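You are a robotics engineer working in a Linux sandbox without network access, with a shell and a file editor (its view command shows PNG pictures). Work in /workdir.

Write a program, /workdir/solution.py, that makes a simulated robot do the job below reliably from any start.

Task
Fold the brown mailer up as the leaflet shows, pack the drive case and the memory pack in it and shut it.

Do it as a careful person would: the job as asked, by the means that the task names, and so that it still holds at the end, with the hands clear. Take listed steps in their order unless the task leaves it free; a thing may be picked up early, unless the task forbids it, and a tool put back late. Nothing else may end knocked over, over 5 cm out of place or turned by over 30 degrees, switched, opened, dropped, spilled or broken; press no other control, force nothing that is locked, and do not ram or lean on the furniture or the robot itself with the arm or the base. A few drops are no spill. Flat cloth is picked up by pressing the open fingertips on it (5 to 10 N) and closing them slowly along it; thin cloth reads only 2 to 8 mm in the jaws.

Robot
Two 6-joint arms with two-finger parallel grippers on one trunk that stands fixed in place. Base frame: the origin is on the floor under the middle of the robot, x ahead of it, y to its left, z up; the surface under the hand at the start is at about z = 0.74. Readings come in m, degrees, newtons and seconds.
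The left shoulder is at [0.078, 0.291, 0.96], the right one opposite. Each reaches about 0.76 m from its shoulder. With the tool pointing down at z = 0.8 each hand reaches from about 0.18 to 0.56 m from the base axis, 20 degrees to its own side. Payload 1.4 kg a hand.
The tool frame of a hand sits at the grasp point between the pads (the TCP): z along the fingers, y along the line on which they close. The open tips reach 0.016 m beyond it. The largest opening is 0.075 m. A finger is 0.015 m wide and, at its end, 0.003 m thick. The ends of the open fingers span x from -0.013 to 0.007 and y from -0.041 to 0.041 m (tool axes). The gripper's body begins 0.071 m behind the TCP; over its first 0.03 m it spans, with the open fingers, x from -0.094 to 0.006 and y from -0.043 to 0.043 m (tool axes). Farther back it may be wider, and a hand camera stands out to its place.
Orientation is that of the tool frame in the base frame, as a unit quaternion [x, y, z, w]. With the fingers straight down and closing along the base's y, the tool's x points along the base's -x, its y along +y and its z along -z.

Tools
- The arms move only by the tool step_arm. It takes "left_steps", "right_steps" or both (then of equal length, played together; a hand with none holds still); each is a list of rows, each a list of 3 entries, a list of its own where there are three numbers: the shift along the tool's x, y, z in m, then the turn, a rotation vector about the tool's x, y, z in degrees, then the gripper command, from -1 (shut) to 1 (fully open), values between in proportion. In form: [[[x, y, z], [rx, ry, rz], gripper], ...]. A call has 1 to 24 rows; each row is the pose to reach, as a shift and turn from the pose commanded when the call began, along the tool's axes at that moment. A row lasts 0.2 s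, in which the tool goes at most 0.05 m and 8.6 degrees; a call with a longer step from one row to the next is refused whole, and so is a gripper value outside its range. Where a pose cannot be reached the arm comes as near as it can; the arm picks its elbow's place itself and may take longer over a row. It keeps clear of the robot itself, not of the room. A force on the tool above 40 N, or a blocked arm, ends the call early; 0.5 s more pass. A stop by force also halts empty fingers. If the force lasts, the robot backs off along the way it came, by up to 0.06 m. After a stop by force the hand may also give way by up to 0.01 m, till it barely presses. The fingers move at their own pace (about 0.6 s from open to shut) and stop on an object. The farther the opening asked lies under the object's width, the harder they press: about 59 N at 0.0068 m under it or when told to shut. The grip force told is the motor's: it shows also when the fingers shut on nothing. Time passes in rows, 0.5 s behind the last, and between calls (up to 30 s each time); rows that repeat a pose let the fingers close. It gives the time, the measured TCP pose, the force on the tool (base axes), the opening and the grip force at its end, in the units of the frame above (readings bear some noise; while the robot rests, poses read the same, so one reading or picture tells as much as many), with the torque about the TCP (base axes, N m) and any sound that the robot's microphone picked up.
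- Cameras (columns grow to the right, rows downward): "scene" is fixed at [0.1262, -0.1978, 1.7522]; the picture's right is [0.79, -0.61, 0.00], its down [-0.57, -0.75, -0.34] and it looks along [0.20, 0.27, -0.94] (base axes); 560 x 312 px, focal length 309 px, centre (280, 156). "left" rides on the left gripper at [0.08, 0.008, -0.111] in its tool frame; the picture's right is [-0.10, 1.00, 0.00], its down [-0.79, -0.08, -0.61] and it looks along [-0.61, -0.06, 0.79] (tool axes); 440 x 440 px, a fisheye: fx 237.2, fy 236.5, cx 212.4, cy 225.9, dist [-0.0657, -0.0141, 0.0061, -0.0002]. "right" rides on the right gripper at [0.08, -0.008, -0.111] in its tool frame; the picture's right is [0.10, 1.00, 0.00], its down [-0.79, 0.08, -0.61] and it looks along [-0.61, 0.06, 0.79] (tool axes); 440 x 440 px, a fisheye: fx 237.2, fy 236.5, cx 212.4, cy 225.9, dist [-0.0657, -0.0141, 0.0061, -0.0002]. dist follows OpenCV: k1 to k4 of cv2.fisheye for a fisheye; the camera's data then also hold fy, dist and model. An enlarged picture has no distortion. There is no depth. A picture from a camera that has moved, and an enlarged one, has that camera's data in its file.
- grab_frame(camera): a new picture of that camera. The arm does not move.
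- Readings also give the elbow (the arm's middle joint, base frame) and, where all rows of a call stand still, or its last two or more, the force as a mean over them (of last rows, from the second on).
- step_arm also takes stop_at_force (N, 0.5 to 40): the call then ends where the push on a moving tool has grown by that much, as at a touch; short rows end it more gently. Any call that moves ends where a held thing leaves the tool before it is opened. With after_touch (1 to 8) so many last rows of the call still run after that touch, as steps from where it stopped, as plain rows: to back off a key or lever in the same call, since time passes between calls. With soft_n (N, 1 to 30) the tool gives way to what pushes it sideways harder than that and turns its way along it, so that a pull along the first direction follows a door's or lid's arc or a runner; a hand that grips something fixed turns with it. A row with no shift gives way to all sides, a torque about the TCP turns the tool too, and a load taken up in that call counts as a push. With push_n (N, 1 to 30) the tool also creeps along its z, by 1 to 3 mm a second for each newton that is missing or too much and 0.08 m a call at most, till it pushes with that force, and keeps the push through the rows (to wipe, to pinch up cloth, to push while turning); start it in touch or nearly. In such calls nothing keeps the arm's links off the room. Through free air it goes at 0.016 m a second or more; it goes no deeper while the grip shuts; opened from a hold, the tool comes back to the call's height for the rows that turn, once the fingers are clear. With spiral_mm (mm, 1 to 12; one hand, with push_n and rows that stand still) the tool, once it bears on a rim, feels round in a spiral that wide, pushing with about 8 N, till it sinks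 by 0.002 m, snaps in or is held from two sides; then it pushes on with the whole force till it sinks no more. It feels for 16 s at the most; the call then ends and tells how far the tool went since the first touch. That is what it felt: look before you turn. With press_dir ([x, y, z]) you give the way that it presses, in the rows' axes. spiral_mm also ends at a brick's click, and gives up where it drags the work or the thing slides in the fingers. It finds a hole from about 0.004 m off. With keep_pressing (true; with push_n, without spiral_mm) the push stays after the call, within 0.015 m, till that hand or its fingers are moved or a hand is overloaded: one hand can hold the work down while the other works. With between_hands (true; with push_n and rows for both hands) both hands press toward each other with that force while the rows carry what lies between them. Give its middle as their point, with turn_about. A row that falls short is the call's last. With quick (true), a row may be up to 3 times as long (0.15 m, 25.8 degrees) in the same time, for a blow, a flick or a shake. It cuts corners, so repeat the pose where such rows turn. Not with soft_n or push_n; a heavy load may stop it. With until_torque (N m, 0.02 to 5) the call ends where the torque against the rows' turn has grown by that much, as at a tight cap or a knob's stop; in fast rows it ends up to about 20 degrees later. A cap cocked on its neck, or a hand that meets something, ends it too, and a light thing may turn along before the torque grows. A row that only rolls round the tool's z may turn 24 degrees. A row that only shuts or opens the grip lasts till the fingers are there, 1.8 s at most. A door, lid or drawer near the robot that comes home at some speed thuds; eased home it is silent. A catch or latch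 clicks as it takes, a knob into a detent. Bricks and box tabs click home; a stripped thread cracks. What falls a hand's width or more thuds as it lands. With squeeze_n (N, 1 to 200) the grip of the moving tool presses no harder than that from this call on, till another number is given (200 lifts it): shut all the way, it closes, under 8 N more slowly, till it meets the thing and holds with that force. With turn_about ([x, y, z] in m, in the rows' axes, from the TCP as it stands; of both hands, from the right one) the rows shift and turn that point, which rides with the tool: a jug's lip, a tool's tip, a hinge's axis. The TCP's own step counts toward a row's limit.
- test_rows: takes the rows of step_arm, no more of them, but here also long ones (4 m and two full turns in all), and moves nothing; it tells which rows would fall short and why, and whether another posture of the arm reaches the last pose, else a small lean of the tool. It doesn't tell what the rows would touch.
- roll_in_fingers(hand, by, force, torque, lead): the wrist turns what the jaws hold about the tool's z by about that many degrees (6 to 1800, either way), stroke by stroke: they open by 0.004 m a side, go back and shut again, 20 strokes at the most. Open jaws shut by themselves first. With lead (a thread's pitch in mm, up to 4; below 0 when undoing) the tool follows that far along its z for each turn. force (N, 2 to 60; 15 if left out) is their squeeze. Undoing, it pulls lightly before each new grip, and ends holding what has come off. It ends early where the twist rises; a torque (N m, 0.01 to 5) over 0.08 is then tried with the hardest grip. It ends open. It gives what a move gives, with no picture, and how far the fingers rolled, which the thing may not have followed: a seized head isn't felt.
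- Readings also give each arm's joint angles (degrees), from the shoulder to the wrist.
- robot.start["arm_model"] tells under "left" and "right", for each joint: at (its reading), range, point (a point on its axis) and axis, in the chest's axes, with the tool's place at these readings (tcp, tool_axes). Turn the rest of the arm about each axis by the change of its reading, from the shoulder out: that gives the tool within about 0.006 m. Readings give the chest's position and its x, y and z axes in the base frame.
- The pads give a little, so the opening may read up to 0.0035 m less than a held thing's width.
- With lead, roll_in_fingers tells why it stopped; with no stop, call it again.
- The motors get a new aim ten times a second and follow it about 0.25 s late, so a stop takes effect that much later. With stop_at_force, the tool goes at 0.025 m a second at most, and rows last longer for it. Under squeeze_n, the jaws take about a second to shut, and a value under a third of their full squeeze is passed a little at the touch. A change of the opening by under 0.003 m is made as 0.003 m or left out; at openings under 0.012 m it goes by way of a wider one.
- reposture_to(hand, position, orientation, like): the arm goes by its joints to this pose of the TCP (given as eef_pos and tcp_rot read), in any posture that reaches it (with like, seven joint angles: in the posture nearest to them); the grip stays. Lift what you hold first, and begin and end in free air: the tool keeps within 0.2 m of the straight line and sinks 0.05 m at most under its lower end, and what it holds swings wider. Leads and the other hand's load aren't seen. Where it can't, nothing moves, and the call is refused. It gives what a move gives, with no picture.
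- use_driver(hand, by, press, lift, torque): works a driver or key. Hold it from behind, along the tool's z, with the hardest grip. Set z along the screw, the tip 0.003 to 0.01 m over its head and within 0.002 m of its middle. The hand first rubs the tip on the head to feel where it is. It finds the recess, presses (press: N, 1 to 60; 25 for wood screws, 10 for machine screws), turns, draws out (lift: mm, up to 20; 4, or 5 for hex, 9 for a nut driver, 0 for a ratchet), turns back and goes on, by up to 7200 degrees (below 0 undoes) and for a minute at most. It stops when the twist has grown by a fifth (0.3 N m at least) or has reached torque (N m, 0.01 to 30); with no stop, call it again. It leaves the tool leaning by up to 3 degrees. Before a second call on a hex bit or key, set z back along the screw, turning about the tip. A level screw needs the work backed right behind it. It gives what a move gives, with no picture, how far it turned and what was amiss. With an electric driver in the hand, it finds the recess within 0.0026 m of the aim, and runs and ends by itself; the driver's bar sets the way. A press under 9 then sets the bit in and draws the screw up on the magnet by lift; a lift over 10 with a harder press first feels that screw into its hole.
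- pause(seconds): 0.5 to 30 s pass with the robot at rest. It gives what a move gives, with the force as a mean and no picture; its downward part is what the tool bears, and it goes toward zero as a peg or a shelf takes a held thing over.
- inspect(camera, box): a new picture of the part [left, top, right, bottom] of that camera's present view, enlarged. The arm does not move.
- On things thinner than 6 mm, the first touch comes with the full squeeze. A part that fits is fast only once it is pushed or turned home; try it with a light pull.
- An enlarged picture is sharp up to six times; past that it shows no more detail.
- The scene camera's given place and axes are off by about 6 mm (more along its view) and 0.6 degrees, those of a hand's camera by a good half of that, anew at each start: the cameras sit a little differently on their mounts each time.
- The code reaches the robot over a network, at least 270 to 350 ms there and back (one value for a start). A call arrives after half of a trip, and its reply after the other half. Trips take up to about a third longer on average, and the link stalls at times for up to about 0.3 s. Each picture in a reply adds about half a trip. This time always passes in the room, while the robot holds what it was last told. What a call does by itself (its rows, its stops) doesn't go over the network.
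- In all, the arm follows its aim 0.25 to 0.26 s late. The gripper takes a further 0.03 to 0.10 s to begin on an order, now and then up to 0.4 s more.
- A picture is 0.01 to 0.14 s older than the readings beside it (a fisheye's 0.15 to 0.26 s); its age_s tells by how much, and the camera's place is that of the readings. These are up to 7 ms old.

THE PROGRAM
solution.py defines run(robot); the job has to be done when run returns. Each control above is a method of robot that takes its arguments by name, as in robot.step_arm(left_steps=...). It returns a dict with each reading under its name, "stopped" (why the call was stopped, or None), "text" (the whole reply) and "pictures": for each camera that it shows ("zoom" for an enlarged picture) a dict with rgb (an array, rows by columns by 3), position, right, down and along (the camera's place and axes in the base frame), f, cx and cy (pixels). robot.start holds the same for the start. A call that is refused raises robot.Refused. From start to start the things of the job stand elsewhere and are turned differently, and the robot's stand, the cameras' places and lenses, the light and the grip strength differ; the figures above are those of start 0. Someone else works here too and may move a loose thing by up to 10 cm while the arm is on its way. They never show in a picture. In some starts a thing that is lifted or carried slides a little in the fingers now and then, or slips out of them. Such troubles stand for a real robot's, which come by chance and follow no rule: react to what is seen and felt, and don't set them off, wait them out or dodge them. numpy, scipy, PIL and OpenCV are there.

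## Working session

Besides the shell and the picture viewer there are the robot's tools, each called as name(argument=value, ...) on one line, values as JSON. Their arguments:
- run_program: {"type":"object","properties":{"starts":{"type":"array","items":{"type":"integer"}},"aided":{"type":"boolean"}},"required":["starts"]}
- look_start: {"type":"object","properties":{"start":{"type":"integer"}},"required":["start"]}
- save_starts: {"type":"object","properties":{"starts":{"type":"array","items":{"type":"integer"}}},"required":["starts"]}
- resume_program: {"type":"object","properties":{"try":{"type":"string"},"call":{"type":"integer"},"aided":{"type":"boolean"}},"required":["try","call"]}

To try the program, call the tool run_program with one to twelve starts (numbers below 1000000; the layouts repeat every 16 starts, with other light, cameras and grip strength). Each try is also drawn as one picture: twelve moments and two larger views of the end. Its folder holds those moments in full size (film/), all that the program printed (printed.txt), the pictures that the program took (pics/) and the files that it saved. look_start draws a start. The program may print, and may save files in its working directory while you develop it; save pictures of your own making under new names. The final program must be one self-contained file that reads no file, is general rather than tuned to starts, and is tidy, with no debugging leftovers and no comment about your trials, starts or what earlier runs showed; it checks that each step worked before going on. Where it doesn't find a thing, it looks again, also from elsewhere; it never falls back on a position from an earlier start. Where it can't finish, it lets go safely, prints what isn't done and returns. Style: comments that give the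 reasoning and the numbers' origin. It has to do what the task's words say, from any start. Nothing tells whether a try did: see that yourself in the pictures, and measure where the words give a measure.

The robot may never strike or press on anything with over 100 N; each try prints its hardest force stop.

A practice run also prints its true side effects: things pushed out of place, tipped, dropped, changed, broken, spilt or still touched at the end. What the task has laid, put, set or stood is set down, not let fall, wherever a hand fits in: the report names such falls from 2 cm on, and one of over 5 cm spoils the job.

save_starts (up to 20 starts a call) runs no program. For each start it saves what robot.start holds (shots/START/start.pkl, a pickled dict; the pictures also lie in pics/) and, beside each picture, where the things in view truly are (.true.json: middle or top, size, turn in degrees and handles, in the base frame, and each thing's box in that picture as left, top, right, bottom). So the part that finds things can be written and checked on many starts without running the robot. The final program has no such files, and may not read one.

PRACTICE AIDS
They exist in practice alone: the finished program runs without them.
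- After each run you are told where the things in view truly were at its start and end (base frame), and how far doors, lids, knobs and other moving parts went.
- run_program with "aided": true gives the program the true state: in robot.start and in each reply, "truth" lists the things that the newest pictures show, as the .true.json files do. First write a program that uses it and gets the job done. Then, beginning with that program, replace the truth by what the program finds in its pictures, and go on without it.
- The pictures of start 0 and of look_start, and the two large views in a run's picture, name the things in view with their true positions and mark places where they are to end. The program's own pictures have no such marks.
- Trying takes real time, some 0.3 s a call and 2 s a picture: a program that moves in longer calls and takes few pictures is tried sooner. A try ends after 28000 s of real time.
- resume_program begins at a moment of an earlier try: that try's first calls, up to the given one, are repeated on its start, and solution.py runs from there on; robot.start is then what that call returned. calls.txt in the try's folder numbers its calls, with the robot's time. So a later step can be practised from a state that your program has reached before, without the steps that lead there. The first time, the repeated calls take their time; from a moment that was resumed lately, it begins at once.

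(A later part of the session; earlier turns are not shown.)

run_program(starts=[129,230,247,227,254,200,202,203,204,205,212,274], aided=true)

```text
start 129: the program ran to its end; ended at 922 s after 466 calls; force stops 0; side effects: none; picture: runs/102_start129/film.png
truly, at the start (base frame, m): brown mailer middle [0.447, -0.158, 0.741], turned -55.0 degrees; drive case middle [0.471, 0.293, 0.748], turned -29.0 degrees; brown mailer inside top [0.45, -0.156, 0.743], turned -55.0 degrees; memory pack middle [0.501, -0.435, 0.748], turned -10.0 degrees; brown mailer right front ear middle [0.444, -0.299, 0.741], turned to -0.0 degrees (shut 90.0, open 0.0); brown mailer front wall middle [0.378, -0.207, 0.741], turned to 0.0 degrees (shut 90.0, open 0.0)
truly, at the end (base frame, m): brown mailer middle [0.419, 0.0, 0.741], turned -90.0 degrees; brown mailer right wall top middle [0.42, -0.09, 0.802], turned to 91.5 degrees (shut 90.0, open 0.0); brown mailer right outer wall middle [0.42, -0.094, 0.772], turned to 89.5 degrees (shut 90.0, open 0.0); brown mailer right lid wing middle [0.421, -0.083, 0.778], turned to 89.3 degrees (shut 90.0, open 0.0); brown mailer right inner wall middle [0.42, -0.087, 0.772], turned to 87.8 degrees (shut 90.0, open 0.0); brown mailer left wall top middle [0.419, 0.09, 0.802], turned to 93.6 degrees (shut 90.0, open 0.0); brown mailer left outer wall middle [0.419, 0.093, 0.772], turned to 89.6 degrees (shut 90.0, open 0.0); brown mailer left inner wall middle [0.419, 0.086, 0.772], turned to 85.7 degrees (shut 90.0, open 0.0); brown mailer left lid wing middle [0.42, 0.082, 0.778], turned to 89.7 degrees (shut 90.0, open 0.0); brown mailer lid middle [0.42, 0.0, 0.8], turned to 91.3 degrees (shut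 90.0, open 0.0); brown mailer back wall middle [0.473, 0.0, 0.772], turned to 91.2 degrees (shut 90.0, open 0.0); brown mailer tuck flap middle [0.368, -0.001, 0.771], turned to 88.3 degrees (shut 90.0, open 0.0); brown mailer front wall middle [0.365, -0.001, 0.772], turned to 89.2 degrees (shut 90.0, open 0.0); mailer leaflet middle [0.839, -0.032, 0.873], turned -81.0 degrees
truly, parts that move: brown mailer right front ear turns from 90 (shut) to 0 (open) degrees: -0 at the start, -27.9 to 140.6 on the way, 89.5 at the end; brown mailer front wall turns from 90 (shut) to 0 (open) degrees: 0 at the start, 0 to 147 on the way, 89.2 at the end; brown mailer right outer wall turns from 90 (shut) to 0 (open) degrees: -0 at the start, -0 to 90.4 on the way, 89.5 at the end; brown mailer right wall top turns from 90 (shut) to 0 (open) degrees: 0 at the start, 0 to 98.4 on the way, 91.5 at the end; brown mailer right inner wall turns from 90 (shut) to 0 (open) degrees: 0 at the start, 0 to 111.1 on the way, 87.8 at the end; brown mailer left front ear turns from 90 (shut) to 0 (open) degrees: -0 at the start, -27.9 to 140.8 on the way, 89.5 at the end; brown mailer right back ear turns from 90 (shut) to 0 (open) degrees: 0 at the start, -24.8 to 144.1 on the way, 89.5 at the end; brown mailer left inner wall turns from 90 (shut) to 0 (open) degrees: 0 at the start, 0 to 106.9 on the way, 85.7 at the end
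The mailer is folded, packed and shut.

start 230: the program ran to its end; ended at 946 s after 461 calls; force stops 0; side effects: none; picture: runs/102_start230/film.png
truly, at the start (base frame, m): brown mailer middle [0.401, -0.096, 0.741], turned -101.0 degrees; drive case middle [0.413, 0.238, 0.748], turned 92.0 degrees; brown mailer inside top [0.405, -0.097, 0.743], turned -101.0 degrees; memory pack middle [0.429, -0.375, 0.748], turned -172.0 degrees; brown mailer right wall top middle [0.372, -0.251, 0.741], turned to 0.0 degrees (shut 90.0, open 0.0); brown mailer right inner wall middle [0.366, -0.284, 0.741], turned to 0.0 degrees (shut 90.0, open 0.0); brown mailer right outer wall middle [0.378, -0.218, 0.741], turned to -0.0 degrees (shut 90.0, open 0.0); brown mailer right front ear middle [0.298, -0.193, 0.741], turned to -0.0 degrees (shut 90.0, open 0.0); brown mailer right back ear middle [0.462, -0.223, 0.741], turned to 0.0 degrees (shut 90.0, open 0.0); brown mailer left front ear middle [0.34, 0.031, 0.741], turned to -0.0 degrees (shut 90.0, open 0.0); brown mailer front wall middle [0.318, -0.081, 0.741], turned to 0.0 degrees (shut 90.0, open 0.0); brown mailer back wall middle [0.484, -0.112, 0.741], turned to -0.0 degrees (shut 90.0, open 0.0); brown mailer right lid wing middle [0.547, -0.23, 0.741], turned to 0.0 degrees (shut 90.0, open 0.0); brown mailer left outer wall middle [0.424, 0.026, 0.741], turned to -0.0 degrees (shut 90.0, open 0.0); brown mailer left wall top middle [0.43, 0.059, 0.741], turned to 0.0 degrees (shut 90.0, open 0.0); brown mailer left inner wall middle [0.436, 0.092, 0.741], turned to 0.0 degrees (shut 90.0, open 0.0)
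truly, at the end (base frame, m): brown mailer right wall top middle [0.427, -0.088, 0.802], turned to 91.6 degrees (shut 90.0, open 0.0); brown mailer right outer wall middle [0.427, -0.091, 0.772], turned to 89.5 degrees (shut 90.0, open 0.0); brown mailer right lid wing middle [0.428, -0.08, 0.778], turned to 89.0 degrees (shut 90.0, open 0.0); brown mailer left wall top middle [0.427, 0.093, 0.802], turned to 93.6 degrees (shut 90.0, open 0.0); brown mailer left outer wall middle [0.427, 0.096, 0.772], turned to 89.6 degrees (shut 90.0, open 0.0); brown mailer left inner wall middle [0.427, 0.089, 0.772], turned to 85.7 degrees (shut 90.0, open 0.0); brown mailer left lid wing middle [0.428, 0.085, 0.778], turned to 89.6 degrees (shut 90.0, open 0.0); brown mailer lid middle [0.427, 0.003, 0.8], turned to 91.3 degrees (shut 90.0, open 0.0); brown mailer back wall middle [0.48, 0.003, 0.772], turned to 91.2 degrees (shut 90.0, open 0.0); brown mailer tuck flap middle [0.376, 0.003, 0.771], turned to 88.3 degrees (shut 90.0, open 0.0); brown mailer front wall middle [0.373, 0.003, 0.772], turned to 89.2 degrees (shut 90.0, open 0.0); mailer leaflet middle [0.797, -0.062, 0.873], turned -91.0 degrees
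truly, parts that move: brown mailer right wall top turns from 90 (shut) to 0 (open) degrees: 0 at the start, 0 to 98.9 on the way, 91.6 at the end; brown mailer right inner wall turns from 90 (shut) to 0 (open) degrees: 0 at the start, 0 to 110.3 on the way, 87.7 at the end; brown mailer right outer wall turns from 90 (shut) to 0 (open) degrees: -0 at the start, -0 to 90.4 on the way, 89.5 at the end; brown mailer right front ear turns from 90 (shut) to 0 (open) degrees: -0 at the start, -25.9 to 144.2 on the way, 89.5 at the end; brown mailer right back ear turns from 90 (shut) to 0 (open) degrees: 0 at the start, -24.6 to 146.3 on the way, 89.5 at the end; brown mailer left front ear turns from 90 (shut) to 0 (open) degrees: -0 at the start, -25.9 to 141.5 on the way, 89.5 at the end; brown mailer front wall turns from 90 (shut) to 0 (open) degrees: 0 at the start, 0 to 145.7 on the way, 89.2 at the end; brown mailer back wall turns from 90 (shut) to 0 (open) degrees: -0 at the start, -0.1 to 146.6 on the way, 91.2 at the end
The mailer is folded, packed and shut.

start 247: the program ran to its end; ended at 940 s after 470 calls; force stops 0; side effects: none; picture: runs/102_start247/film.png
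truly, at the start (base frame, m): brown mailer middle [0.348, -0.015, 0.741], turned -97.0 degrees; drive case middle [0.354, 0.273, 0.748], turned 0.0 degrees; brown mailer inside top [0.352, -0.016, 0.743], turned -97.0 degrees; memory pack middle [0.382, -0.293, 0.748], turned -162.0 degrees; brown mailer right outer wall middle [0.332, -0.138, 0.741], turned to -0.0 degrees (shut 90.0, open 0.0); brown mailer right wall top middle [0.328, -0.172, 0.741], turned to 0.0 degrees (shut 90.0, open 0.0); brown mailer right front ear middle [0.251, -0.117, 0.741], turned to -0.0 degrees (shut 90.0, open 0.0); brown mailer right inner wall middle [0.323, -0.205, 0.741], turned to 0.0 degrees (shut 90.0, open 0.0); brown mailer right back ear middle [0.416, -0.139, 0.741], turned to 0.0 degrees (shut 90.0, open 0.0); brown mailer front wall middle [0.265, -0.004, 0.741], turned to 0.0 degrees (shut 90.0, open 0.0); brown mailer back wall middle [0.432, -0.026, 0.741], turned to -0.0 degrees (shut 90.0, open 0.0); brown mailer left front ear middle [0.28, 0.109, 0.741], turned to -0.0 degrees (shut 90.0, open 0.0); brown mailer right lid wing middle [0.501, -0.14, 0.741], turned to 0.0 degrees (shut 90.0, open 0.0); brown mailer left outer wall middle [0.364, 0.108, 0.741], turned to -0.0 degrees (shut 90.0, open 0.0); brown mailer left wall top middle [0.369, 0.142, 0.741], turned to 0.0 degrees (shut 90.0, open 0.0); brown mailer left inner wall middle [0.373, 0.174, 0.741], turned to 0.0 degrees (shut 90.0, open 0.0)
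truly, at the end (base frame, m): brown mailer right wall top middle [0.433, -0.088, 0.803], turned to 87.9 degrees (shut 90.0, open 0.0); brown mailer right outer wall middle [0.433, -0.091, 0.772], turned to 89.5 degrees (shut 90.0, open 0.0); brown mailer right inner wall middle [0.433, -0.084, 0.773], turned to 91.5 degrees (shut 90.0, open 0.0); brown mailer left wall top middle [0.432, 0.093, 0.802], turned to 91.4 degrees (shut 90.0, open 0.0); brown mailer left outer wall middle [0.432, 0.096, 0.772], turned to 89.6 degrees (shut 90.0, open 0.0); brown mailer left inner wall middle [0.432, 0.089, 0.772], turned to 88.0 degrees (shut 90.0, open 0.0); brown mailer left lid wing middle [0.433, 0.084, 0.778], turned to 90.1 degrees (shut 90.0, open 0.0); brown mailer lid middle [0.433, 0.002, 0.8], turned to 91.3 degrees (shut 90.0, open 0.0); brown mailer back wall middle [0.486, 0.003, 0.772], turned to 91.2 degrees (shut 90.0, open 0.0); brown mailer tuck flap middle [0.381, 0.002, 0.771], turned to 88.3 degrees (shut 90.0, open 0.0); brown mailer front wall middle [0.378, 0.002, 0.772], turned to 89.2 degrees (shut 90.0, open 0.0); mailer leaflet middle [0.733, 0.055, 0.873], turned -85.0 degrees
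truly, parts that move: brown mailer right outer wall turns from 90 (shut) to 0 (open) degrees: -0 at the start, -0 to 90.5 on the way, 89.5 at the end; brown mailer right wall top turns from 90 (shut) to 0 (open) degrees: 0 at the start, 0 to 99.9 on the way, 87.9 at the end; brown mailer right front ear turns from 90 (shut) to 0 (open) degrees: -0 at the start, -26.8 to 140.8 on the way, 89.5 at the end; brown mailer right inner wall turns from 90 (shut) to 0 (open) degrees: 0 at the start, 0 to 106.9 on the way, 91.5 at the end; brown mailer right back ear turns from 90 (shut) to 0 (open) degrees: 0 at the start, -25.1 to 140.2 on the way, 89.5 at the end; brown mailer front wall turns from 90 (shut) to 0 (open) degrees: 0 at the start, 0 to 146 on the way, 89.2 at the end; brown mailer back wall turns from 90 (shut) to 0 (open) degrees: -0 at the start, -0.1 to 146.8 on the way, 91.2 at the end; brown mailer left front ear turns from 90 (shut) to 0 (open) degrees: -0 at the start, -26.8 to 141.4 on the way, 89.5 at the end
The mailer is folded, packed and shut.

start 227: the program ran to its end; ended at 970 s after 478 calls; force stops 0; side effects: none; picture: runs/102_start227/film.png
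truly, at the start (base frame, m): brown mailer middle [0.383, -0.011, 0.741], turned -83.0 degrees; drive case middle [0.408, 0.301, 0.748], turned -161.0 degrees; brown mailer inside top [0.387, -0.011, 0.743], turned -83.0 degrees; memory pack middle [0.384, -0.375, 0.748], turned -52.0 degrees; brown mailer right front ear middle [0.316, -0.135, 0.741], turned to -0.0 degrees (shut 90.0, open 0.0); brown mailer left front ear middle [0.286, 0.091, 0.741], turned to -0.0 degrees (shut 90.0, open 0.0); brown mailer right outer wall middle [0.4, -0.134, 0.741], turned to -0.0 degrees (shut 90.0, open 0.0); brown mailer right wall top middle [0.404, -0.168, 0.741], turned to 0.0 degrees (shut 90.0, open 0.0); brown mailer left outer wall middle [0.367, 0.112, 0.741], turned to -0.0 degrees (shut 90.0, open 0.0); brown mailer front wall middle [0.3, -0.022, 0.741], turned to 0.0 degrees (shut 90.0, open 0.0); brown mailer left wall top middle [0.363, 0.145, 0.741], turned to 0.0 degrees (shut 90.0, open 0.0); brown mailer right inner wall middle [0.408, -0.201, 0.741], turned to 0.0 degrees (shut 90.0, open 0.0); brown mailer left inner wall middle [0.358, 0.178, 0.741], turned to 0.0 degrees (shut 90.0, open 0.0); brown mailer right back ear middle [0.481, -0.113, 0.741], turned to 0.0 degrees (shut 90.0, open 0.0); brown mailer left back ear middle [0.451, 0.112, 0.741], turned to 0.0 degrees (shut 90.0, open 0.0); brown mailer back wall middle [0.467, 0.0, 0.741], turned to -0.0 degrees (shut 90.0, open 0.0)
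truly, at the end (base frame, m): brown mailer right wall top middle [0.435, -0.087, 0.802], turned to 92.0 degrees (shut 90.0, open 0.0); brown mailer right outer wall middle [0.435, -0.091, 0.772], turned to 89.6 degrees (shut 90.0, open 0.0); brown mailer left wall top middle [0.432, 0.093, 0.802], turned to 90.7 degrees (shut 90.0, open 0.0); brown mailer left outer wall middle [0.432, 0.096, 0.772], turned to 89.5 degrees (shut 90.0, open 0.0); brown mailer left inner wall middle [0.432, 0.089, 0.772], turned to 88.6 degrees (shut 90.0, open 0.0); brown mailer left lid wing middle [0.433, 0.085, 0.778], turned to 89.4 degrees (shut 90.0, open 0.0); brown mailer lid middle [0.434, 0.003, 0.8], turned to 91.3 degrees (shut 90.0, open 0.0); brown mailer back wall middle [0.487, 0.004, 0.772], turned to 91.1 degrees (shut 90.0, open 0.0); brown mailer front wall middle [0.379, 0.002, 0.772], turned to 89.3 degrees (shut 90.0, open 0.0); mailer leaflet middle [0.761, -0.103, 0.873], turned -91.0 degrees
truly, parts that move: brown mailer right front ear turns from 90 (shut) to 0 (open) degrees: -0 at the start, -23.2 to 141.3 on the way, 89.5 at the end; brown mailer left front ear turns from 90 (shut) to 0 (open) degrees: -0 at the start, -23.2 to 143.5 on the way, 89.5 at the end; brown mailer right outer wall turns from 90 (shut) to 0 (open) degrees: -0 at the start, -0 to 90.4 on the way, 89.6 at the end; brown mailer right wall top turns from 90 (shut) to 0 (open) degrees: 0 at the start, 0 to 99.2 on the way, 92 at the end; brown mailer left outer wall turns from 90 (shut) to 0 (open) degrees: -0 at the start, -0.1 to 90.4 on the way, 89.5 at the end; brown mailer front wall turns from 90 (shut) to 0 (open) degrees: 0 at the start, 0 to 144.7 on the way, 89.3 at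 the end; brown mailer left wall top turns from 90 (shut) to 0 (open) degrees: 0 at the start, 0 to 97.6 on the way, 90.7 at the end; brown mailer right inner wall turns from 90 (shut) to 0 (open) degrees: 0 at the start, 0 to 104.3 on the way, 87.3 at the end
The mailer is folded, packed and shut.

start 254: the program ran to its end; ended at 940 s after 479 calls; force stops 0; side effects: none; picture: runs/102_start254/film.png
truly, at the start (base frame, m): brown mailer middle [0.34, -0.059, 0.741], turned -136.0 degrees; drive case middle [0.331, 0.363, 0.748], turned 44.0 degrees; brown mailer inside top [0.343, -0.062, 0.743], turned -136.0 degrees; memory pack middle [0.355, -0.35, 0.748], turned 66.0 degrees; brown mailer right back ear middle [0.316, -0.197, 0.741], turned to 0.0 degrees (shut 90.0, open 0.0); brown mailer left front ear middle [0.365, 0.08, 0.741], turned to -0.0 degrees (shut 90.0, open 0.0); brown mailer back wall middle [0.399, -0.12, 0.741], turned to -0.0 degrees (shut 90.0, open 0.0); brown mailer right lid wing middle [0.381, -0.252, 0.741], turned to 0.0 degrees (shut 90.0, open 0.0); brown mailer lid middle [0.456, -0.179, 0.741], turned to -0.0 degrees (shut 90.0, open 0.0); brown mailer front wall middle [0.282, 0.002, 0.741], turned to 0.0 degrees (shut 90.0, open 0.0); brown mailer right outer wall middle [0.251, -0.145, 0.741], turned to -0.0 degrees (shut 90.0, open 0.0); brown mailer right wall top middle [0.227, -0.168, 0.741], turned to 0.0 degrees (shut 90.0, open 0.0); brown mailer left outer wall middle [0.43, 0.027, 0.741], turned to -0.0 degrees (shut 90.0, open 0.0); brown mailer left wall top middle [0.454, 0.051, 0.741], turned to 0.0 degrees (shut 90.0, open 0.0); brown mailer right inner wall middle [0.203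, -0.191, 0.741], turned to 0.0 degrees (shut 90.0, open 0.0); brown mailer tuck flap middle [0.511, -0.236, 0.741], turned to -0.0 degrees (shut 90.0, open 0.0)
truly, at the end (base frame, m): brown mailer right wall top middle [0.427, -0.085, 0.802], turned to 91.6 degrees (shut 90.0, open 0.0); brown mailer right outer wall middle [0.427, -0.088, 0.772], turned to 89.5 degrees (shut 90.0, open 0.0); brown mailer right lid wing middle [0.428, -0.077, 0.778], turned to 89.0 degrees (shut 90.0, open 0.0); brown mailer right inner wall middle [0.427, -0.081, 0.772], turned to 87.7 degrees (shut 90.0, open 0.0); brown mailer left wall top middle [0.423, 0.096, 0.802], turned to 92.8 degrees (shut 90.0, open 0.0); brown mailer left outer wall middle [0.423, 0.099, 0.772], turned to 89.6 degrees (shut 90.0, open 0.0); brown mailer left inner wall middle [0.423, 0.092, 0.772], turned to 86.5 degrees (shut 90.0, open 0.0); brown mailer left lid wing middle [0.424, 0.088, 0.778], turned to 89.4 degrees (shut 90.0, open 0.0); brown mailer lid middle [0.425, 0.006, 0.8], turned to 91.3 degrees (shut 90.0, open 0.0); brown mailer back wall middle [0.478, 0.007, 0.772], turned to 91.2 degrees (shut 90.0, open 0.0); brown mailer tuck flap middle [0.373, 0.004, 0.771], turned to 88.3 degrees (shut 90.0, open 0.0); brown mailer front wall middle [0.37, 0.004, 0.772], turned to 89.2 degrees (shut 90.0, open 0.0); mailer leaflet middle [0.727, -0.069, 0.873], turned -92.0 degrees
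truly, parts that move: brown mailer right back ear turns from 90 (shut) to 0 (open) degrees: 0 at the start, -24 to 142.8 on the way, 89.5 at the end; brown mailer left front ear turns from 90 (shut) to 0 (open) degrees: -0 at the start, -27.9 to 139 on the way, 89.5 at the end; brown mailer back wall turns from 90 (shut) to 0 (open) degrees: -0 at the start, -0.2 to 146.4 on the way, 91.2 at the end; brown mailer right lid wing turns from 90 (shut) to 0 (open) degrees: 0 at the start, 0 to 149.4 on the way, 89 at the end; brown mailer lid turns from 90 (shut) to 0 (open) degrees: -0 at the start, -1.1 to 91.3 on the way, 91.3 at the end; brown mailer front wall turns from 90 (shut) to 0 (open) degrees: 0 at the start, 0 to 147 on the way, 89.2 at the end; brown mailer right outer wall turns from 90 (shut) to 0 (open) degrees: -0 at the start, -0 to 90.4 on the way, 89.5 at the end; brown mailer right wall top turns from 90 (shut) to 0 (open) degrees: 0 at the start, 0 to 99.7 on the way, 91.6 at the end
The mailer is folded, packed and shut.

start 200: the program ran to its end; ended at 667 s after 248 calls; force stops 0; side effects: mailer on the floor; picture: runs/102_start200/film.png
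truly, at the start (base frame, m): brown mailer middle [0.458, -0.07, 0.741], turned -81.0 degrees; drive case middle [0.533, 0.308, 0.748], turned 57.0 degrees; brown mailer inside top [0.462, -0.069, 0.743], turned -81.0 degrees; memory pack middle [0.542, -0.396, 0.748], turned 146.0 degrees; brown mailer right front ear middle [0.394, -0.195, 0.741], turned to -0.0 degrees (shut 90.0, open 0.0); brown mailer right outer wall middle [0.478, -0.192, 0.741], turned to -0.0 degrees (shut 90.0, open 0.0); brown mailer front wall middle [0.375, -0.083, 0.741], turned to 0.0 degrees (shut 90.0, open 0.0); brown mailer right wall top middle [0.484, -0.226, 0.741], turned to 0.0 degrees (shut 90.0, open 0.0); brown mailer right inner wall middle [0.489, -0.258, 0.741], turned to 0.0 degrees (shut 90.0, open 0.0); brown mailer right back ear middle [0.558, -0.169, 0.741], turned to 0.0 degrees (shut 90.0, open 0.0); brown mailer back wall middle [0.542, -0.056, 0.741], turned to -0.0 degrees (shut 90.0, open 0.0); brown mailer left front ear middle [0.358, 0.029, 0.741], turned to -0.0 degrees (shut 90.0, open 0.0); brown mailer left outer wall middle [0.438, 0.053, 0.741], turned to -0.0 degrees (shut 90.0, open 0.0); brown mailer right lid wing middle [0.641, -0.146, 0.741], turned to 0.0 degrees (shut 90.0, open 0.0); brown mailer left wall top middle [0.433, 0.086, 0.741], turned to 0.0 degrees (shut 90.0, open 0.0); brown mailer left back ear middle [0.522, 0.056, 0.741], turned to 0.0 degrees (shut 90.0, open 0.0)
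truly, at the end (base frame, m): brown mailer middle [0.031, 0.43, 0.02], turned -58.0 degrees; drive case middle [0.556, 0.333, 0.748], turned -70.0 degrees; brown mailer inside top [0.028, 0.427, 0.019], turned -58.0 degrees; memory pack middle [0.542, -0.396, 0.748], turned 146.0 degrees
truly, parts that move: brown mailer right front ear turns from 90 (shut) to 0 (open) degrees: -0 at the start, -0 to -0 on the way, -0 at the end; brown mailer right outer wall turns from 90 (shut) to 0 (open) degrees: -0 at the start, -0 to 0.1 on the way, 0.1 at the end; brown mailer front wall turns from 90 (shut) to 0 (open) degrees: 0 at the start, 0 to 1.3 on the way, 1.3 at the end; brown mailer right wall top turns from 90 (shut) to 0 (open) degrees: 0 at the start, 0 to 0 on the way, -0 at the end; brown mailer right inner wall turns from 90 (shut) to 0 (open) degrees: 0 at the start, 0 to 0 on the way, 0 at the end; brown mailer right back ear turns from 90 (shut) to 0 (open) degrees: 0 at the start, 0 to 0 on the way, 0 at the end; brown mailer back wall turns from 90 (shut) to 0 (open) degrees: -0 at the start, -0.2 to 3.3 on the way, 1.7 at the end; brown mailer left front ear turns from 90 (shut) to 0 (open) degrees: -0 at the start, -0 to 3.2 on the way, 1.5 at the end
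Trouble in creasing the front and back wall: the mailer was not recognised.
Trouble in creasing the front and back wall: the mailer could not be slid into place.
Trouble in creasing the front and back wall: the mailer was not recognised.
Trouble in creasing the front and back wall: the mailer was not recognised.
Not done: creasing the front and back wall, standing the front wall up, standing the back wall up, folding the left ears in, closing the left side, folding the right ears in, closing the right side, pressing the sides home, packing the memory pack, packing the drive case, folding the flap, folding the left wing, folding the right wing, shutting the lid.

start 202: the program ran to its end; ended at 941 s after 465 calls; force stops 0; side effects: none; picture: runs/102_start202/film.png
truly, at the start (base frame, m): brown mailer middle [0.337, 0.064, 0.741], turned -111.0 degrees; drive case middle [0.361, 0.39, 0.748], turned -6.0 degrees; brown mailer inside top [0.341, 0.062, 0.743], turned -111.0 degrees; memory pack middle [0.409, -0.26, 0.748], turned 80.0 degrees; brown mailer right wall top middle [0.281, -0.084, 0.741], turned to 0.0 degrees (shut 90.0, open 0.0); brown mailer right inner wall middle [0.269, -0.115, 0.741], turned to 0.0 degrees (shut 90.0, open 0.0); brown mailer right outer wall middle [0.293, -0.052, 0.741], turned to -0.0 degrees (shut 90.0, open 0.0); brown mailer right back ear middle [0.375, -0.072, 0.741], turned to 0.0 degrees (shut 90.0, open 0.0); brown mailer right front ear middle [0.219, -0.013, 0.741], turned to -0.0 degrees (shut 90.0, open 0.0); brown mailer right lid wing middle [0.457, -0.093, 0.741], turned to 0.0 degrees (shut 90.0, open 0.0); brown mailer left front ear middle [0.3, 0.2, 0.741], turned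 to -0.0 degrees (shut 90.0, open 0.0); brown mailer back wall middle [0.416, 0.034, 0.741], turned to -0.0 degrees (shut 90.0, open 0.0); brown mailer left wall top middle [0.393, 0.211, 0.741], turned to 0.0 degrees (shut 90.0, open 0.0); brown mailer left outer wall middle [0.381, 0.18, 0.741], turned to -0.0 degrees (shut 90.0, open 0.0); brown mailer left inner wall middle [0.405, 0.242, 0.741], turned to 0.0 degrees (shut 90.0, open 0.0); brown mailer front wall middle [0.258, 0.094, 0.741], turned to 0.0 degrees (shut 90.0, open 0.0)
truly, at the end (base frame, m): brown mailer right wall top middle [0.429, -0.092, 0.802], turned to 91.2 degrees (shut 90.0, open 0.0); brown mailer right outer wall middle [0.43, -0.095, 0.772], turned to 89.5 degrees (shut 90.0, open 0.0); brown mailer right lid wing middle [0.43, -0.084, 0.778], turned to 89.0 degrees (shut 90.0, open 0.0); brown mailer right inner wall middle [0.429, -0.088, 0.772], turned to 88.1 degrees (shut 90.0, open 0.0); brown mailer left wall top middle [0.426, 0.089, 0.802], turned to 93.3 degrees (shut 90.0, open 0.0); brown mailer left outer wall middle [0.426, 0.092, 0.772], turned to 89.6 degrees (shut 90.0, open 0.0); brown mailer left inner wall middle [0.426, 0.085, 0.772], turned to 86.1 degrees (shut 90.0, open 0.0); brown mailer left lid wing middle [0.427, 0.08, 0.778], turned to 90.2 degrees (shut 90.0, open 0.0); brown mailer lid middle [0.428, -0.001, 0.8], turned to 91.3 degrees (shut 90.0, open 0.0); brown mailer back wall middle [0.481, 0.0, 0.772], turned to 91.2 degrees (shut 90.0, open 0.0); brown mailer tuck flap middle [0.376, -0.002, 0.771], turned to 88.3 degrees (shut 90.0, open 0.0); brown mailer front wall middle [0.373, -0.002, 0.772], turned to 89.2 degrees (shut 90.0, open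 0.0); mailer leaflet middle [0.747, 0.03, 0.873], turned -89.0 degrees
truly, parts that move: brown mailer right wall top turns from 90 (shut) to 0 (open) degrees: 0 at the start, 0 to 99.9 on the way, 91.2 at the end; brown mailer right inner wall turns from 90 (shut) to 0 (open) degrees: 0 at the start, -0.1 to 106.6 on the way, 88.1 at the end; brown mailer right outer wall turns from 90 (shut) to 0 (open) degrees: -0 at the start, -0 to 90.4 on the way, 89.5 at the end; brown mailer right back ear turns from 90 (shut) to 0 (open) degrees: 0 at the start, -23 to 139.8 on the way, 89.5 at the end; brown mailer right front ear turns from 90 (shut) to 0 (open) degrees: -0 at the start, -27.4 to 142.5 on the way, 89.5 at the end; brown mailer right lid wing turns from 90 (shut) to 0 (open) degrees: 0 at the start, 0 to 149.1 on the way, 89 at the end; brown mailer left front ear turns from 90 (shut) to 0 (open) degrees: -0 at the start, -27.4 to 143.7 on the way, 89.5 at the end; brown mailer back wall turns from 90 (shut) to 0 (open) degrees: -0 at the start, -0.1 to 146.1 on the way, 91.2 at the end
The mailer is folded, packed and shut.

start 203: the program ran to its end; ended at 940 s after 468 calls; force stops 0; side effects: none; picture: runs/102_start203/film.png
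truly, at the start (base frame, m): brown mailer middle [0.366, -0.089, 0.741], turned -58.0 degrees; drive case middle [0.458, 0.315, 0.748], turned 44.0 degrees; brown mailer inside top [0.37, -0.087, 0.743], turned -58.0 degrees; memory pack middle [0.424, -0.356, 0.748], turned -37.0 degrees; brown mailer right front ear middle [0.356, -0.23, 0.741], turned to -0.0 degrees (shut 90.0, open 0.0); brown mailer front wall middle [0.295, -0.134, 0.741], turned to 0.0 degrees (shut 90.0, open 0.0); brown mailer right outer wall middle [0.432, -0.195, 0.741], turned to -0.0 degrees (shut 90.0, open 0.0); brown mailer right wall top middle [0.45, -0.223, 0.741], turned to 0.0 degrees (shut 90.0, open 0.0); brown mailer right inner wall middle [0.468, -0.251, 0.741], turned to 0.0 degrees (shut 90.0, open 0.0); brown mailer left inner wall middle [0.265, 0.073, 0.741], turned to 0.0 degrees (shut 90.0, open 0.0); brown mailer left wall top middle [0.283, 0.044, 0.741], turned to 0.0 degrees (shut 90.0, open 0.0); brown mailer right back ear middle [0.497, -0.142, 0.741], turned to 0.0 degrees (shut 90.0, open 0.0); brown mailer left outer wall middle [0.301, 0.016, 0.741], turned to -0.0 degrees (shut 90.0, open 0.0); brown mailer back wall middle [0.438, -0.045, 0.741], turned to -0.0 degrees (shut 90.0, open 0.0); brown mailer left front ear middle [0.236, -0.037, 0.741], turned to -0.0 degrees (shut 90.0, open 0.0); brown mailer left back ear middle [0.377, 0.051, 0.741], turned to 0.0 degrees (shut 90.0, open 0.0)
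truly, at the end (base frame, m): brown mailer right wall top middle [0.429, -0.095, 0.802], turned to 91.9 degrees (shut 90.0, open 0.0); brown mailer right outer wall middle [0.429, -0.098, 0.772], turned to 89.6 degrees (shut 90.0, open 0.0); brown mailer right lid wing middle [0.43, -0.087, 0.778], turned to 90.1 degrees (shut 90.0, open 0.0); brown mailer left wall top middle [0.427, 0.085, 0.802], turned to 93.2 degrees (shut 90.0, open 0.0); brown mailer left outer wall middle [0.427, 0.089, 0.772], turned to 89.6 degrees (shut 90.0, open 0.0); brown mailer left inner wall middle [0.427, 0.082, 0.772], turned to 86.1 degrees (shut 90.0, open 0.0); brown mailer left lid wing middle [0.428, 0.077, 0.778], turned to 89.7 degrees (shut 90.0, open 0.0); brown mailer lid middle [0.428, -0.005, 0.8], turned to 91.3 degrees (shut 90.0, open 0.0); brown mailer back wall middle [0.481, -0.004, 0.772], turned to 91.2 degrees (shut 90.0, open 0.0); brown mailer tuck flap middle [0.377, -0.006, 0.771], turned to 88.3 degrees (shut 90.0, open 0.0); brown mailer front wall middle [0.374, -0.006, 0.772], turned to 89.2 degrees (shut 90.0, open 0.0); mailer leaflet middle [0.792, 0.071, 0.873], turned -85.0 degrees
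truly, parts that move: brown mailer right front ear turns from 90 (shut) to 0 (open) degrees: -0 at the start, -25.6 to 139.7 on the way, 89.5 at the end; brown mailer front wall turns from 90 (shut) to 0 (open) degrees: 0 at the start, 0 to 145.6 on the way, 89.2 at the end; brown mailer right outer wall turns from 90 (shut) to 0 (open) degrees: -0 at the start, -0 to 90.4 on the way, 89.6 at the end; brown mailer right wall top turns from 90 (shut) to 0 (open) degrees: 0 at the start, -0.1 to 99.1 on the way, 91.9 at the end; brown mailer right inner wall turns from 90 (shut) to 0 (open) degrees: 0 at the start, -0.1 to 105.3 on the way, 87.5 at the end; brown mailer left inner wall turns from 90 (shut) to 0 (open) degrees: 0 at the start, 0 to 107.6 on the way, 86.1 at the end; brown mailer left wall top turns from 90 (shut) to 0 (open) degrees: 0 at the start, 0 to 98.5 on the way, 93.2 at the end; brown mailer right back ear turns from 90 (shut) to 0 (open) degrees: 0 at the start, -23.9 to 144.8 on the way, 89.5 at the end
The mailer is folded, packed and shut.

start 204: the program ran to its end; ended at 991 s after 473 calls; force stops 0; side effects: none; picture: runs/102_start204/film.png
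truly, at the start (base frame, m): brown mailer middle [0.459, -0.015, 0.741], turned -79.0 degrees; drive case middle [0.56, 0.254, 0.748], turned -172.0 degrees; brown mailer inside top [0.462, -0.014, 0.743], turned -79.0 degrees; memory pack middle [0.519, -0.3, 0.748], turned -61.0 degrees; brown mailer left inner wall middle [0.422, 0.173, 0.741], turned to 0.0 degrees (shut 90.0, open 0.0); brown mailer left wall top middle [0.429, 0.14, 0.741], turned to 0.0 degrees (shut 90.0, open 0.0); brown mailer right front ear middle [0.398, -0.142, 0.741], turned to -0.0 degrees (shut 90.0, open 0.0); brown mailer right inner wall middle [0.495, -0.202, 0.741], turned to 0.0 degrees (shut 90.0, open 0.0)
truly, at the end (base frame, m): brown mailer middle [0.436, -0.004, 0.741], turned -88.0 degrees; brown mailer right wall top middle [0.439, -0.094, 0.802], turned to 91.2 degrees (shut 90.0, open 0.0); brown mailer right outer wall middle [0.439, -0.098, 0.772], turned to 89.5 degrees (shut 90.0, open 0.0); brown mailer right lid wing middle [0.44, -0.086, 0.778], turned to 89.8 degrees (shut 90.0, open 0.0); brown mailer right inner wall middle [0.439, -0.09, 0.772], turned to 88.1 degrees (shut 90.0, open 0.0); brown mailer left wall top middle [0.434, 0.086, 0.802], turned to 93.6 degrees (shut 90.0, open 0.0); brown mailer left outer wall middle [0.434, 0.089, 0.772], turned to 89.6 degrees (shut 90.0, open 0.0); brown mailer left inner wall middle [0.434, 0.082, 0.772], turned to 85.7 degrees (shut 90.0, open 0.0); brown mailer left lid wing middle [0.435, 0.078, 0.778], turned to 89.0 degrees (shut 90.0, open 0.0); brown mailer lid middle [0.437, -0.004, 0.8], turned to 91.3 degrees (shut 90.0, open 0.0); brown mailer back wall middle [0.49, -0.003, 0.772], turned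 to 91.2 degrees (shut 90.0, open 0.0); brown mailer tuck flap middle [0.385, -0.006, 0.771], turned to 88.3 degrees (shut 90.0, open 0.0); brown mailer front wall middle [0.382, -0.006, 0.772], turned to 89.2 degrees (shut 90.0, open 0.0); mailer leaflet middle [0.886, -0.057, 0.873], turned -90.0 degrees
truly, parts that move: brown mailer left inner wall turns from 90 (shut) to 0 (open) degrees: 0 at the start, 0 to 109.9 on the way, 85.7 at the end; brown mailer left wall top turns from 90 (shut) to 0 (open) degrees: 0 at the start, 0 to 99 on the way, 93.6 at the end; brown mailer right front ear turns from 90 (shut) to 0 (open) degrees: -0 at the start, -25.6 to 139.8 on the way, 89.5 at the end; brown mailer right inner wall turns from 90 (shut) to 0 (open) degrees: 0 at the start, 0 to 110.2 on the way, 88.1 at the end; brown mailer right wall top turns from 90 (shut) to 0 (open) degrees: 0 at the start, 0 to 99.4 on the way, 91.2 at the end; brown mailer right outer wall turns from 90 (shut) to 0 (open) degrees: -0 at the start, -0 to 90.4 on the way, 89.5 at the end; brown mailer left front ear turns from 90 (shut) to 0 (open) degrees: -0 at the start, -25.6 to 142 on the way, 89.5 at the end; brown mailer left outer wall turns from 90 (shut) to 0 (open) degrees: -0 at the start, -0.1 to 90.5 on the way, 89.6 at the end
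The mailer is folded, packed and shut.

start 205: the program ran to its end; ended at 904 s after 465 calls; force stops 0; side effects: none; picture: runs/102_start205/film.png
truly, at the start (base frame, m): brown mailer middle [0.335, 0.01, 0.741], turned -63.0 degrees; drive case middle [0.351, 0.369, 0.748], turned 11.0 degrees; brown mailer inside top [0.339, 0.012, 0.743], turned -63.0 degrees; memory pack middle [0.344, -0.303, 0.748], turned 70.0 degrees; brown mailer right front ear middle [0.312, -0.129, 0.741], turned to -0.0 degrees (shut 90.0, open 0.0); brown mailer right outer wall middle [0.391, -0.101, 0.741], turned to -0.0 degrees (shut 90.0, open 0.0); brown mailer front wall middle [0.26, -0.028, 0.741], turned to 0.0 degrees (shut 90.0, open 0.0); brown mailer right wall top middle [0.406, -0.131, 0.741], turned to 0.0 degrees (shut 90.0, open 0.0); brown mailer right inner wall middle [0.421, -0.161, 0.741], turned to 0.0 degrees (shut 90.0, open 0.0); brown mailer left back ear middle [0.359, 0.149, 0.741], turned to 0.0 degrees (shut 90.0, open 0.0); brown mailer left inner wall middle [0.25, 0.181, 0.741], turned to 0.0 degrees (shut 90.0, open 0.0); brown mailer left wall top middle [0.265, 0.151, 0.741], turned to 0.0 degrees (shut 90.0, open 0.0); brown mailer left outer wall middle [0.28, 0.121, 0.741], turned to -0.0 degrees (shut 90.0, open 0.0); brown mailer right back ear middle [0.461, -0.055, 0.741], turned to 0.0 degrees (shut 90.0, open 0.0); brown mailer left lid wing middle [0.439, 0.178, 0.741], turned to 0.0 degrees (shut 90.0, open 0.0); brown mailer back wall middle [0.411, 0.048, 0.741], turned to -0.0 degrees (shut 90.0, open 0.0)
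truly, at the end (base frame, m): brown mailer right wall top middle [0.424, -0.085, 0.802], turned to 91.7 degrees (shut 90.0, open 0.0); brown mailer right outer wall middle [0.424, -0.088, 0.772], turned to 89.6 degrees (shut 90.0, open 0.0); brown mailer right lid wing middle [0.424, -0.076, 0.778], turned to 90.2 degrees (shut 90.0, open 0.0); brown mailer right inner wall middle [0.424, -0.081, 0.772], turned to 87.6 degrees (shut 90.0, open 0.0); brown mailer left wall top middle [0.421, 0.096, 0.802], turned to 92.7 degrees (shut 90.0, open 0.0); brown mailer left outer wall middle [0.421, 0.099, 0.772], turned to 89.6 degrees (shut 90.0, open 0.0); brown mailer left inner wall middle [0.421, 0.092, 0.772], turned to 86.6 degrees (shut 90.0, open 0.0); brown mailer left lid wing middle [0.422, 0.088, 0.778], turned to 89.7 degrees (shut 90.0, open 0.0); brown mailer lid middle [0.422, 0.006, 0.8], turned to 91.3 degrees (shut 90.0, open 0.0); brown mailer back wall middle [0.476, 0.006, 0.772], turned to 91.2 degrees (shut 90.0, open 0.0); brown mailer tuck flap middle [0.371, 0.005, 0.771], turned to 88.3 degrees (shut 90.0, open 0.0); brown mailer front wall middle [0.368, 0.005, 0.772], turned to 89.2 degrees (shut 90.0, open 0.0); mailer leaflet middle [0.732, 0.103, 0.873], turned -91.0 degrees
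truly, parts that move: brown mailer right front ear turns from 90 (shut) to 0 (open) degrees: -0 at the start, -27.1 to 142.4 on the way, 89.5 at the end; brown mailer right outer wall turns from 90 (shut) to 0 (open) degrees: -0 at the start, -0 to 90.4 on the way, 89.6 at the end; brown mailer front wall turns from 90 (shut) to 0 (open) degrees: 0 at the start, 0 to 146.1 on the way, 89.2 at the end; brown mailer right wall top turns from 90 (shut) to 0 (open) degrees: 0 at the start, -0.1 to 99.7 on the way, 91.7 at the end; brown mailer right inner wall turns from 90 (shut) to 0 (open) degrees: 0 at the start, -0.1 to 105.8 on the way, 87.6 at the end; brown mailer left back ear turns from 90 (shut) to 0 (open) degrees: 0 at the start, -23.5 to 139.8 on the way, 89.5 at the end; brown mailer left inner wall turns from 90 (shut) to 0 (open) degrees: 0 at the start, 0 to 111.9 on the way, 86.6 at the end; brown mailer left wall top turns from 90 (shut) to 0 (open) degrees: 0 at the start, 0 to 95.8 on the way, 92.7 at the end
The mailer is folded, packed and shut.

start 212: the program ran to its end; ended at 960 s after 464 calls; force stops 0; side effects: none; picture: runs/102_start212/film.png
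truly, at the start (base frame, m): brown mailer middle [0.452, -0.068, 0.741], turned -100.0 degrees; drive case middle [0.388, 0.338, 0.748], turned 136.0 degrees; brown mailer inside top [0.456, -0.069, 0.743], turned -100.0 degrees; memory pack middle [0.543, -0.32, 0.748], turned -102.0 degrees; brown mailer right inner wall middle [0.418, -0.256, 0.741], turned to 0.0 degrees (shut 90.0, open 0.0); brown mailer right wall top middle [0.424, -0.224, 0.741], turned to 0.0 degrees (shut 90.0, open 0.0); brown mailer right outer wall middle [0.43, -0.19, 0.741], turned to -0.0 degrees (shut 90.0, open 0.0); brown mailer right front ear middle [0.35, -0.166, 0.741], turned to -0.0 degrees (shut 90.0, open 0.0); purple lead middle [0.59, -0.818, 0.743]
truly, at the end (base frame, m): brown mailer right wall top middle [0.436, -0.093, 0.802], turned to 91.6 degrees (shut 90.0, open 0.0); brown mailer right outer wall middle [0.436, -0.096, 0.772], turned to 89.6 degrees (shut 90.0, open 0.0); brown mailer right lid wing middle [0.437, -0.085, 0.778], turned to 89.0 degrees (shut 90.0, open 0.0); brown mailer right inner wall middle [0.436, -0.089, 0.772], turned to 87.7 degrees (shut 90.0, open 0.0); brown mailer left wall top middle [0.434, 0.088, 0.803], turned to 86.1 degrees (shut 90.0, open 0.0); brown mailer left outer wall middle [0.433, 0.091, 0.772], turned to 89.6 degrees (shut 90.0, open 0.0); brown mailer left inner wall middle [0.434, 0.084, 0.773], turned to 93.2 degrees (shut 90.0, open 0.0); brown mailer left lid wing middle [0.435, 0.079, 0.778], turned to 90.4 degrees (shut 90.0, open 0.0); brown mailer lid middle [0.435, -0.002, 0.8], turned to 91.2 degrees (shut 90.0, open 0.0); brown mailer back wall middle [0.488, -0.002, 0.772], turned to 91.2 degrees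 (shut 90.0, open 0.0); brown mailer tuck flap middle [0.383, -0.003, 0.771], turned to 88.3 degrees (shut 90.0, open 0.0); brown mailer front wall middle [0.38, -0.003, 0.772], turned to 89.2 degrees (shut 90.0, open 0.0); mailer leaflet middle [0.822, 0.072, 0.873], turned -82.0 degrees
truly, parts that move: brown mailer right inner wall turns from 90 (shut) to 0 (open) degrees: 0 at the start, 0 to 107.1 on the way, 87.7 at the end; brown mailer right wall top turns from 90 (shut) to 0 (open) degrees: 0 at the start, 0 to 99.9 on the way, 91.6 at the end; brown mailer right outer wall turns from 90 (shut) to 0 (open) degrees: -0 at the start, -0 to 90.4 on the way, 89.6 at the end; brown mailer right front ear turns from 90 (shut) to 0 (open) degrees: -0 at the start, -24.3 to 138.2 on the way, 89.5 at the end; brown mailer right back ear turns from 90 (shut) to 0 (open) degrees: 0 at the start, -22.1 to 141.5 on the way, 89.5 at the end; brown mailer left inner wall turns from 90 (shut) to 0 (open) degrees: 0 at the start, 0 to 107.9 on the way, 93.2 at the end; brown mailer left front ear turns from 90 (shut) to 0 (open) degrees: -0 at the start, -24.3 to 141.8 on the way, 89.5 at the end; brown mailer left outer wall turns from 90 (shut) to 0 (open) degrees: -0 at the start, -0.1 to 90.4 on the way, 89.6 at the end
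The mailer is folded, packed and shut.

start 274: the program ran to its end; ended at 1035 s after 515 calls; force stops 0; side effects: none; picture: runs/102_start274/film.png
truly, at the start (base frame, m): brown mailer middle [0.499, -0.13, 0.741], turned 33.0 degrees; drive case middle [0.515, 0.312, 0.748], turned -113.0 degrees; brown mailer inside top [0.497, -0.127, 0.743], turned 33.0 degrees; memory pack middle [0.518, -0.355, 0.748], turned -94.0 degrees; brown mailer tuck flap middle [0.363, 0.076, 0.741], turned to -0.0 degrees (shut 90.0, open 0.0); brown mailer lid middle [0.407, 0.01, 0.741], turned to -0.0 degrees (shut 90.0, open 0.0); brown mailer left lid wing middle [0.32, -0.048, 0.741], turned to 0.0 degrees (shut 90.0, open 0.0); brown mailer right lid wing middle [0.494, 0.068, 0.741], turned to 0.0 degrees (shut 90.0, open 0.0); brown mailer back wall middle [0.452, -0.059, 0.741], turned to -0.0 degrees (shut 90.0, open 0.0); brown mailer left back ear middle [0.358, -0.123, 0.741], turned to 0.0 degrees (shut 90.0, open 0.0); brown mailer right back ear middle [0.548, 0.002, 0.741], turned to 0.0 degrees (shut 90.0, open 0.0); brown mailer left outer wall middle [0.396, -0.198, 0.741], turned to -0.0 degrees (shut 90.0, open 0.0); brown mailer left inner wall middle [0.34, -0.235, 0.741], turned to 0.0 degrees (shut 90.0, open 0.0); brown mailer right outer wall middle [0.603, -0.062, 0.741], turned to -0.0 degrees (shut 90.0, open 0.0); brown mailer left wall top middle [0.367, -0.217, 0.741], turned to 0.0 degrees (shut 90.0, open 0.0); brown mailer left front ear middle [0.45, -0.262, 0.741], turned to -0.0 degrees (shut 90.0, open 0.0)
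truly, at the end (base frame, m): brown mailer right wall top middle [0.432, -0.098, 0.802], turned to 91.2 degrees (shut 90.0, open 0.0); brown mailer right outer wall middle [0.432, -0.101, 0.772], turned to 89.5 degrees (shut 90.0, open 0.0); brown mailer right lid wing middle [0.433, -0.09, 0.778], turned to 89.0 degrees (shut 90.0, open 0.0); brown mailer left wall top middle [0.431, 0.083, 0.802], turned to 93.6 degrees (shut 90.0, open 0.0); brown mailer left outer wall middle [0.431, 0.086, 0.772], turned to 89.6 degrees (shut 90.0, open 0.0); brown mailer left inner wall middle [0.431, 0.079, 0.772], turned to 85.7 degrees (shut 90.0, open 0.0); brown mailer left lid wing middle [0.432, 0.075, 0.778], turned to 89.9 degrees (shut 90.0, open 0.0); brown mailer lid middle [0.432, -0.007, 0.8], turned to 91.3 degrees (shut 90.0, open 0.0); brown mailer back wall middle [0.485, -0.007, 0.772], turned to 91.2 degrees (shut 90.0, open 0.0); brown mailer tuck flap middle [0.381, -0.008, 0.771], turned to 88.3 degrees (shut 90.0, open 0.0); brown mailer front wall middle [0.378, -0.008, 0.772], turned to 89.2 degrees (shut 90.0, open 0.0); mailer leaflet middle [0.856, -0.046, 0.873], turned -90.0 degrees
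truly, parts that move: brown mailer tuck flap turns from 90 (shut) to 0 (open) degrees: -0 at the start, -2.1 to 128.1 on the way, 88.3 at the end; brown mailer lid turns from 90 (shut) to 0 (open) degrees: -0 at the start, -3.2 to 91.3 on the way, 91.3 at the end; brown mailer left lid wing turns from 90 (shut) to 0 (open) degrees: 0 at the start, 0 to 151.5 on the way, 89.9 at the end; brown mailer right lid wing turns from 90 (shut) to 0 (open) degrees: 0 at the start, 0 to 150.2 on the way, 89 at the end; brown mailer back wall turns from 90 (shut) to 0 (open) degrees: -0 at the start, -0.1 to 146.5 on the way, 91.2 at the end; brown mailer left back ear turns from 90 (shut) to 0 (open) degrees: 0 at the start, -24.2 to 139.3 on the way, 89.5 at the end; brown mailer right back ear turns from 90 (shut) to 0 (open) degrees: 0 at the start, -24.2 to 141.6 on the way, 89.5 at the end; brown mailer left outer wall turns from 90 (shut) to 0 (open) degrees: -0 at the start, -0.1 to 90.4 on the way, 89.6 at the end
The mailer is folded, packed and shut.
```

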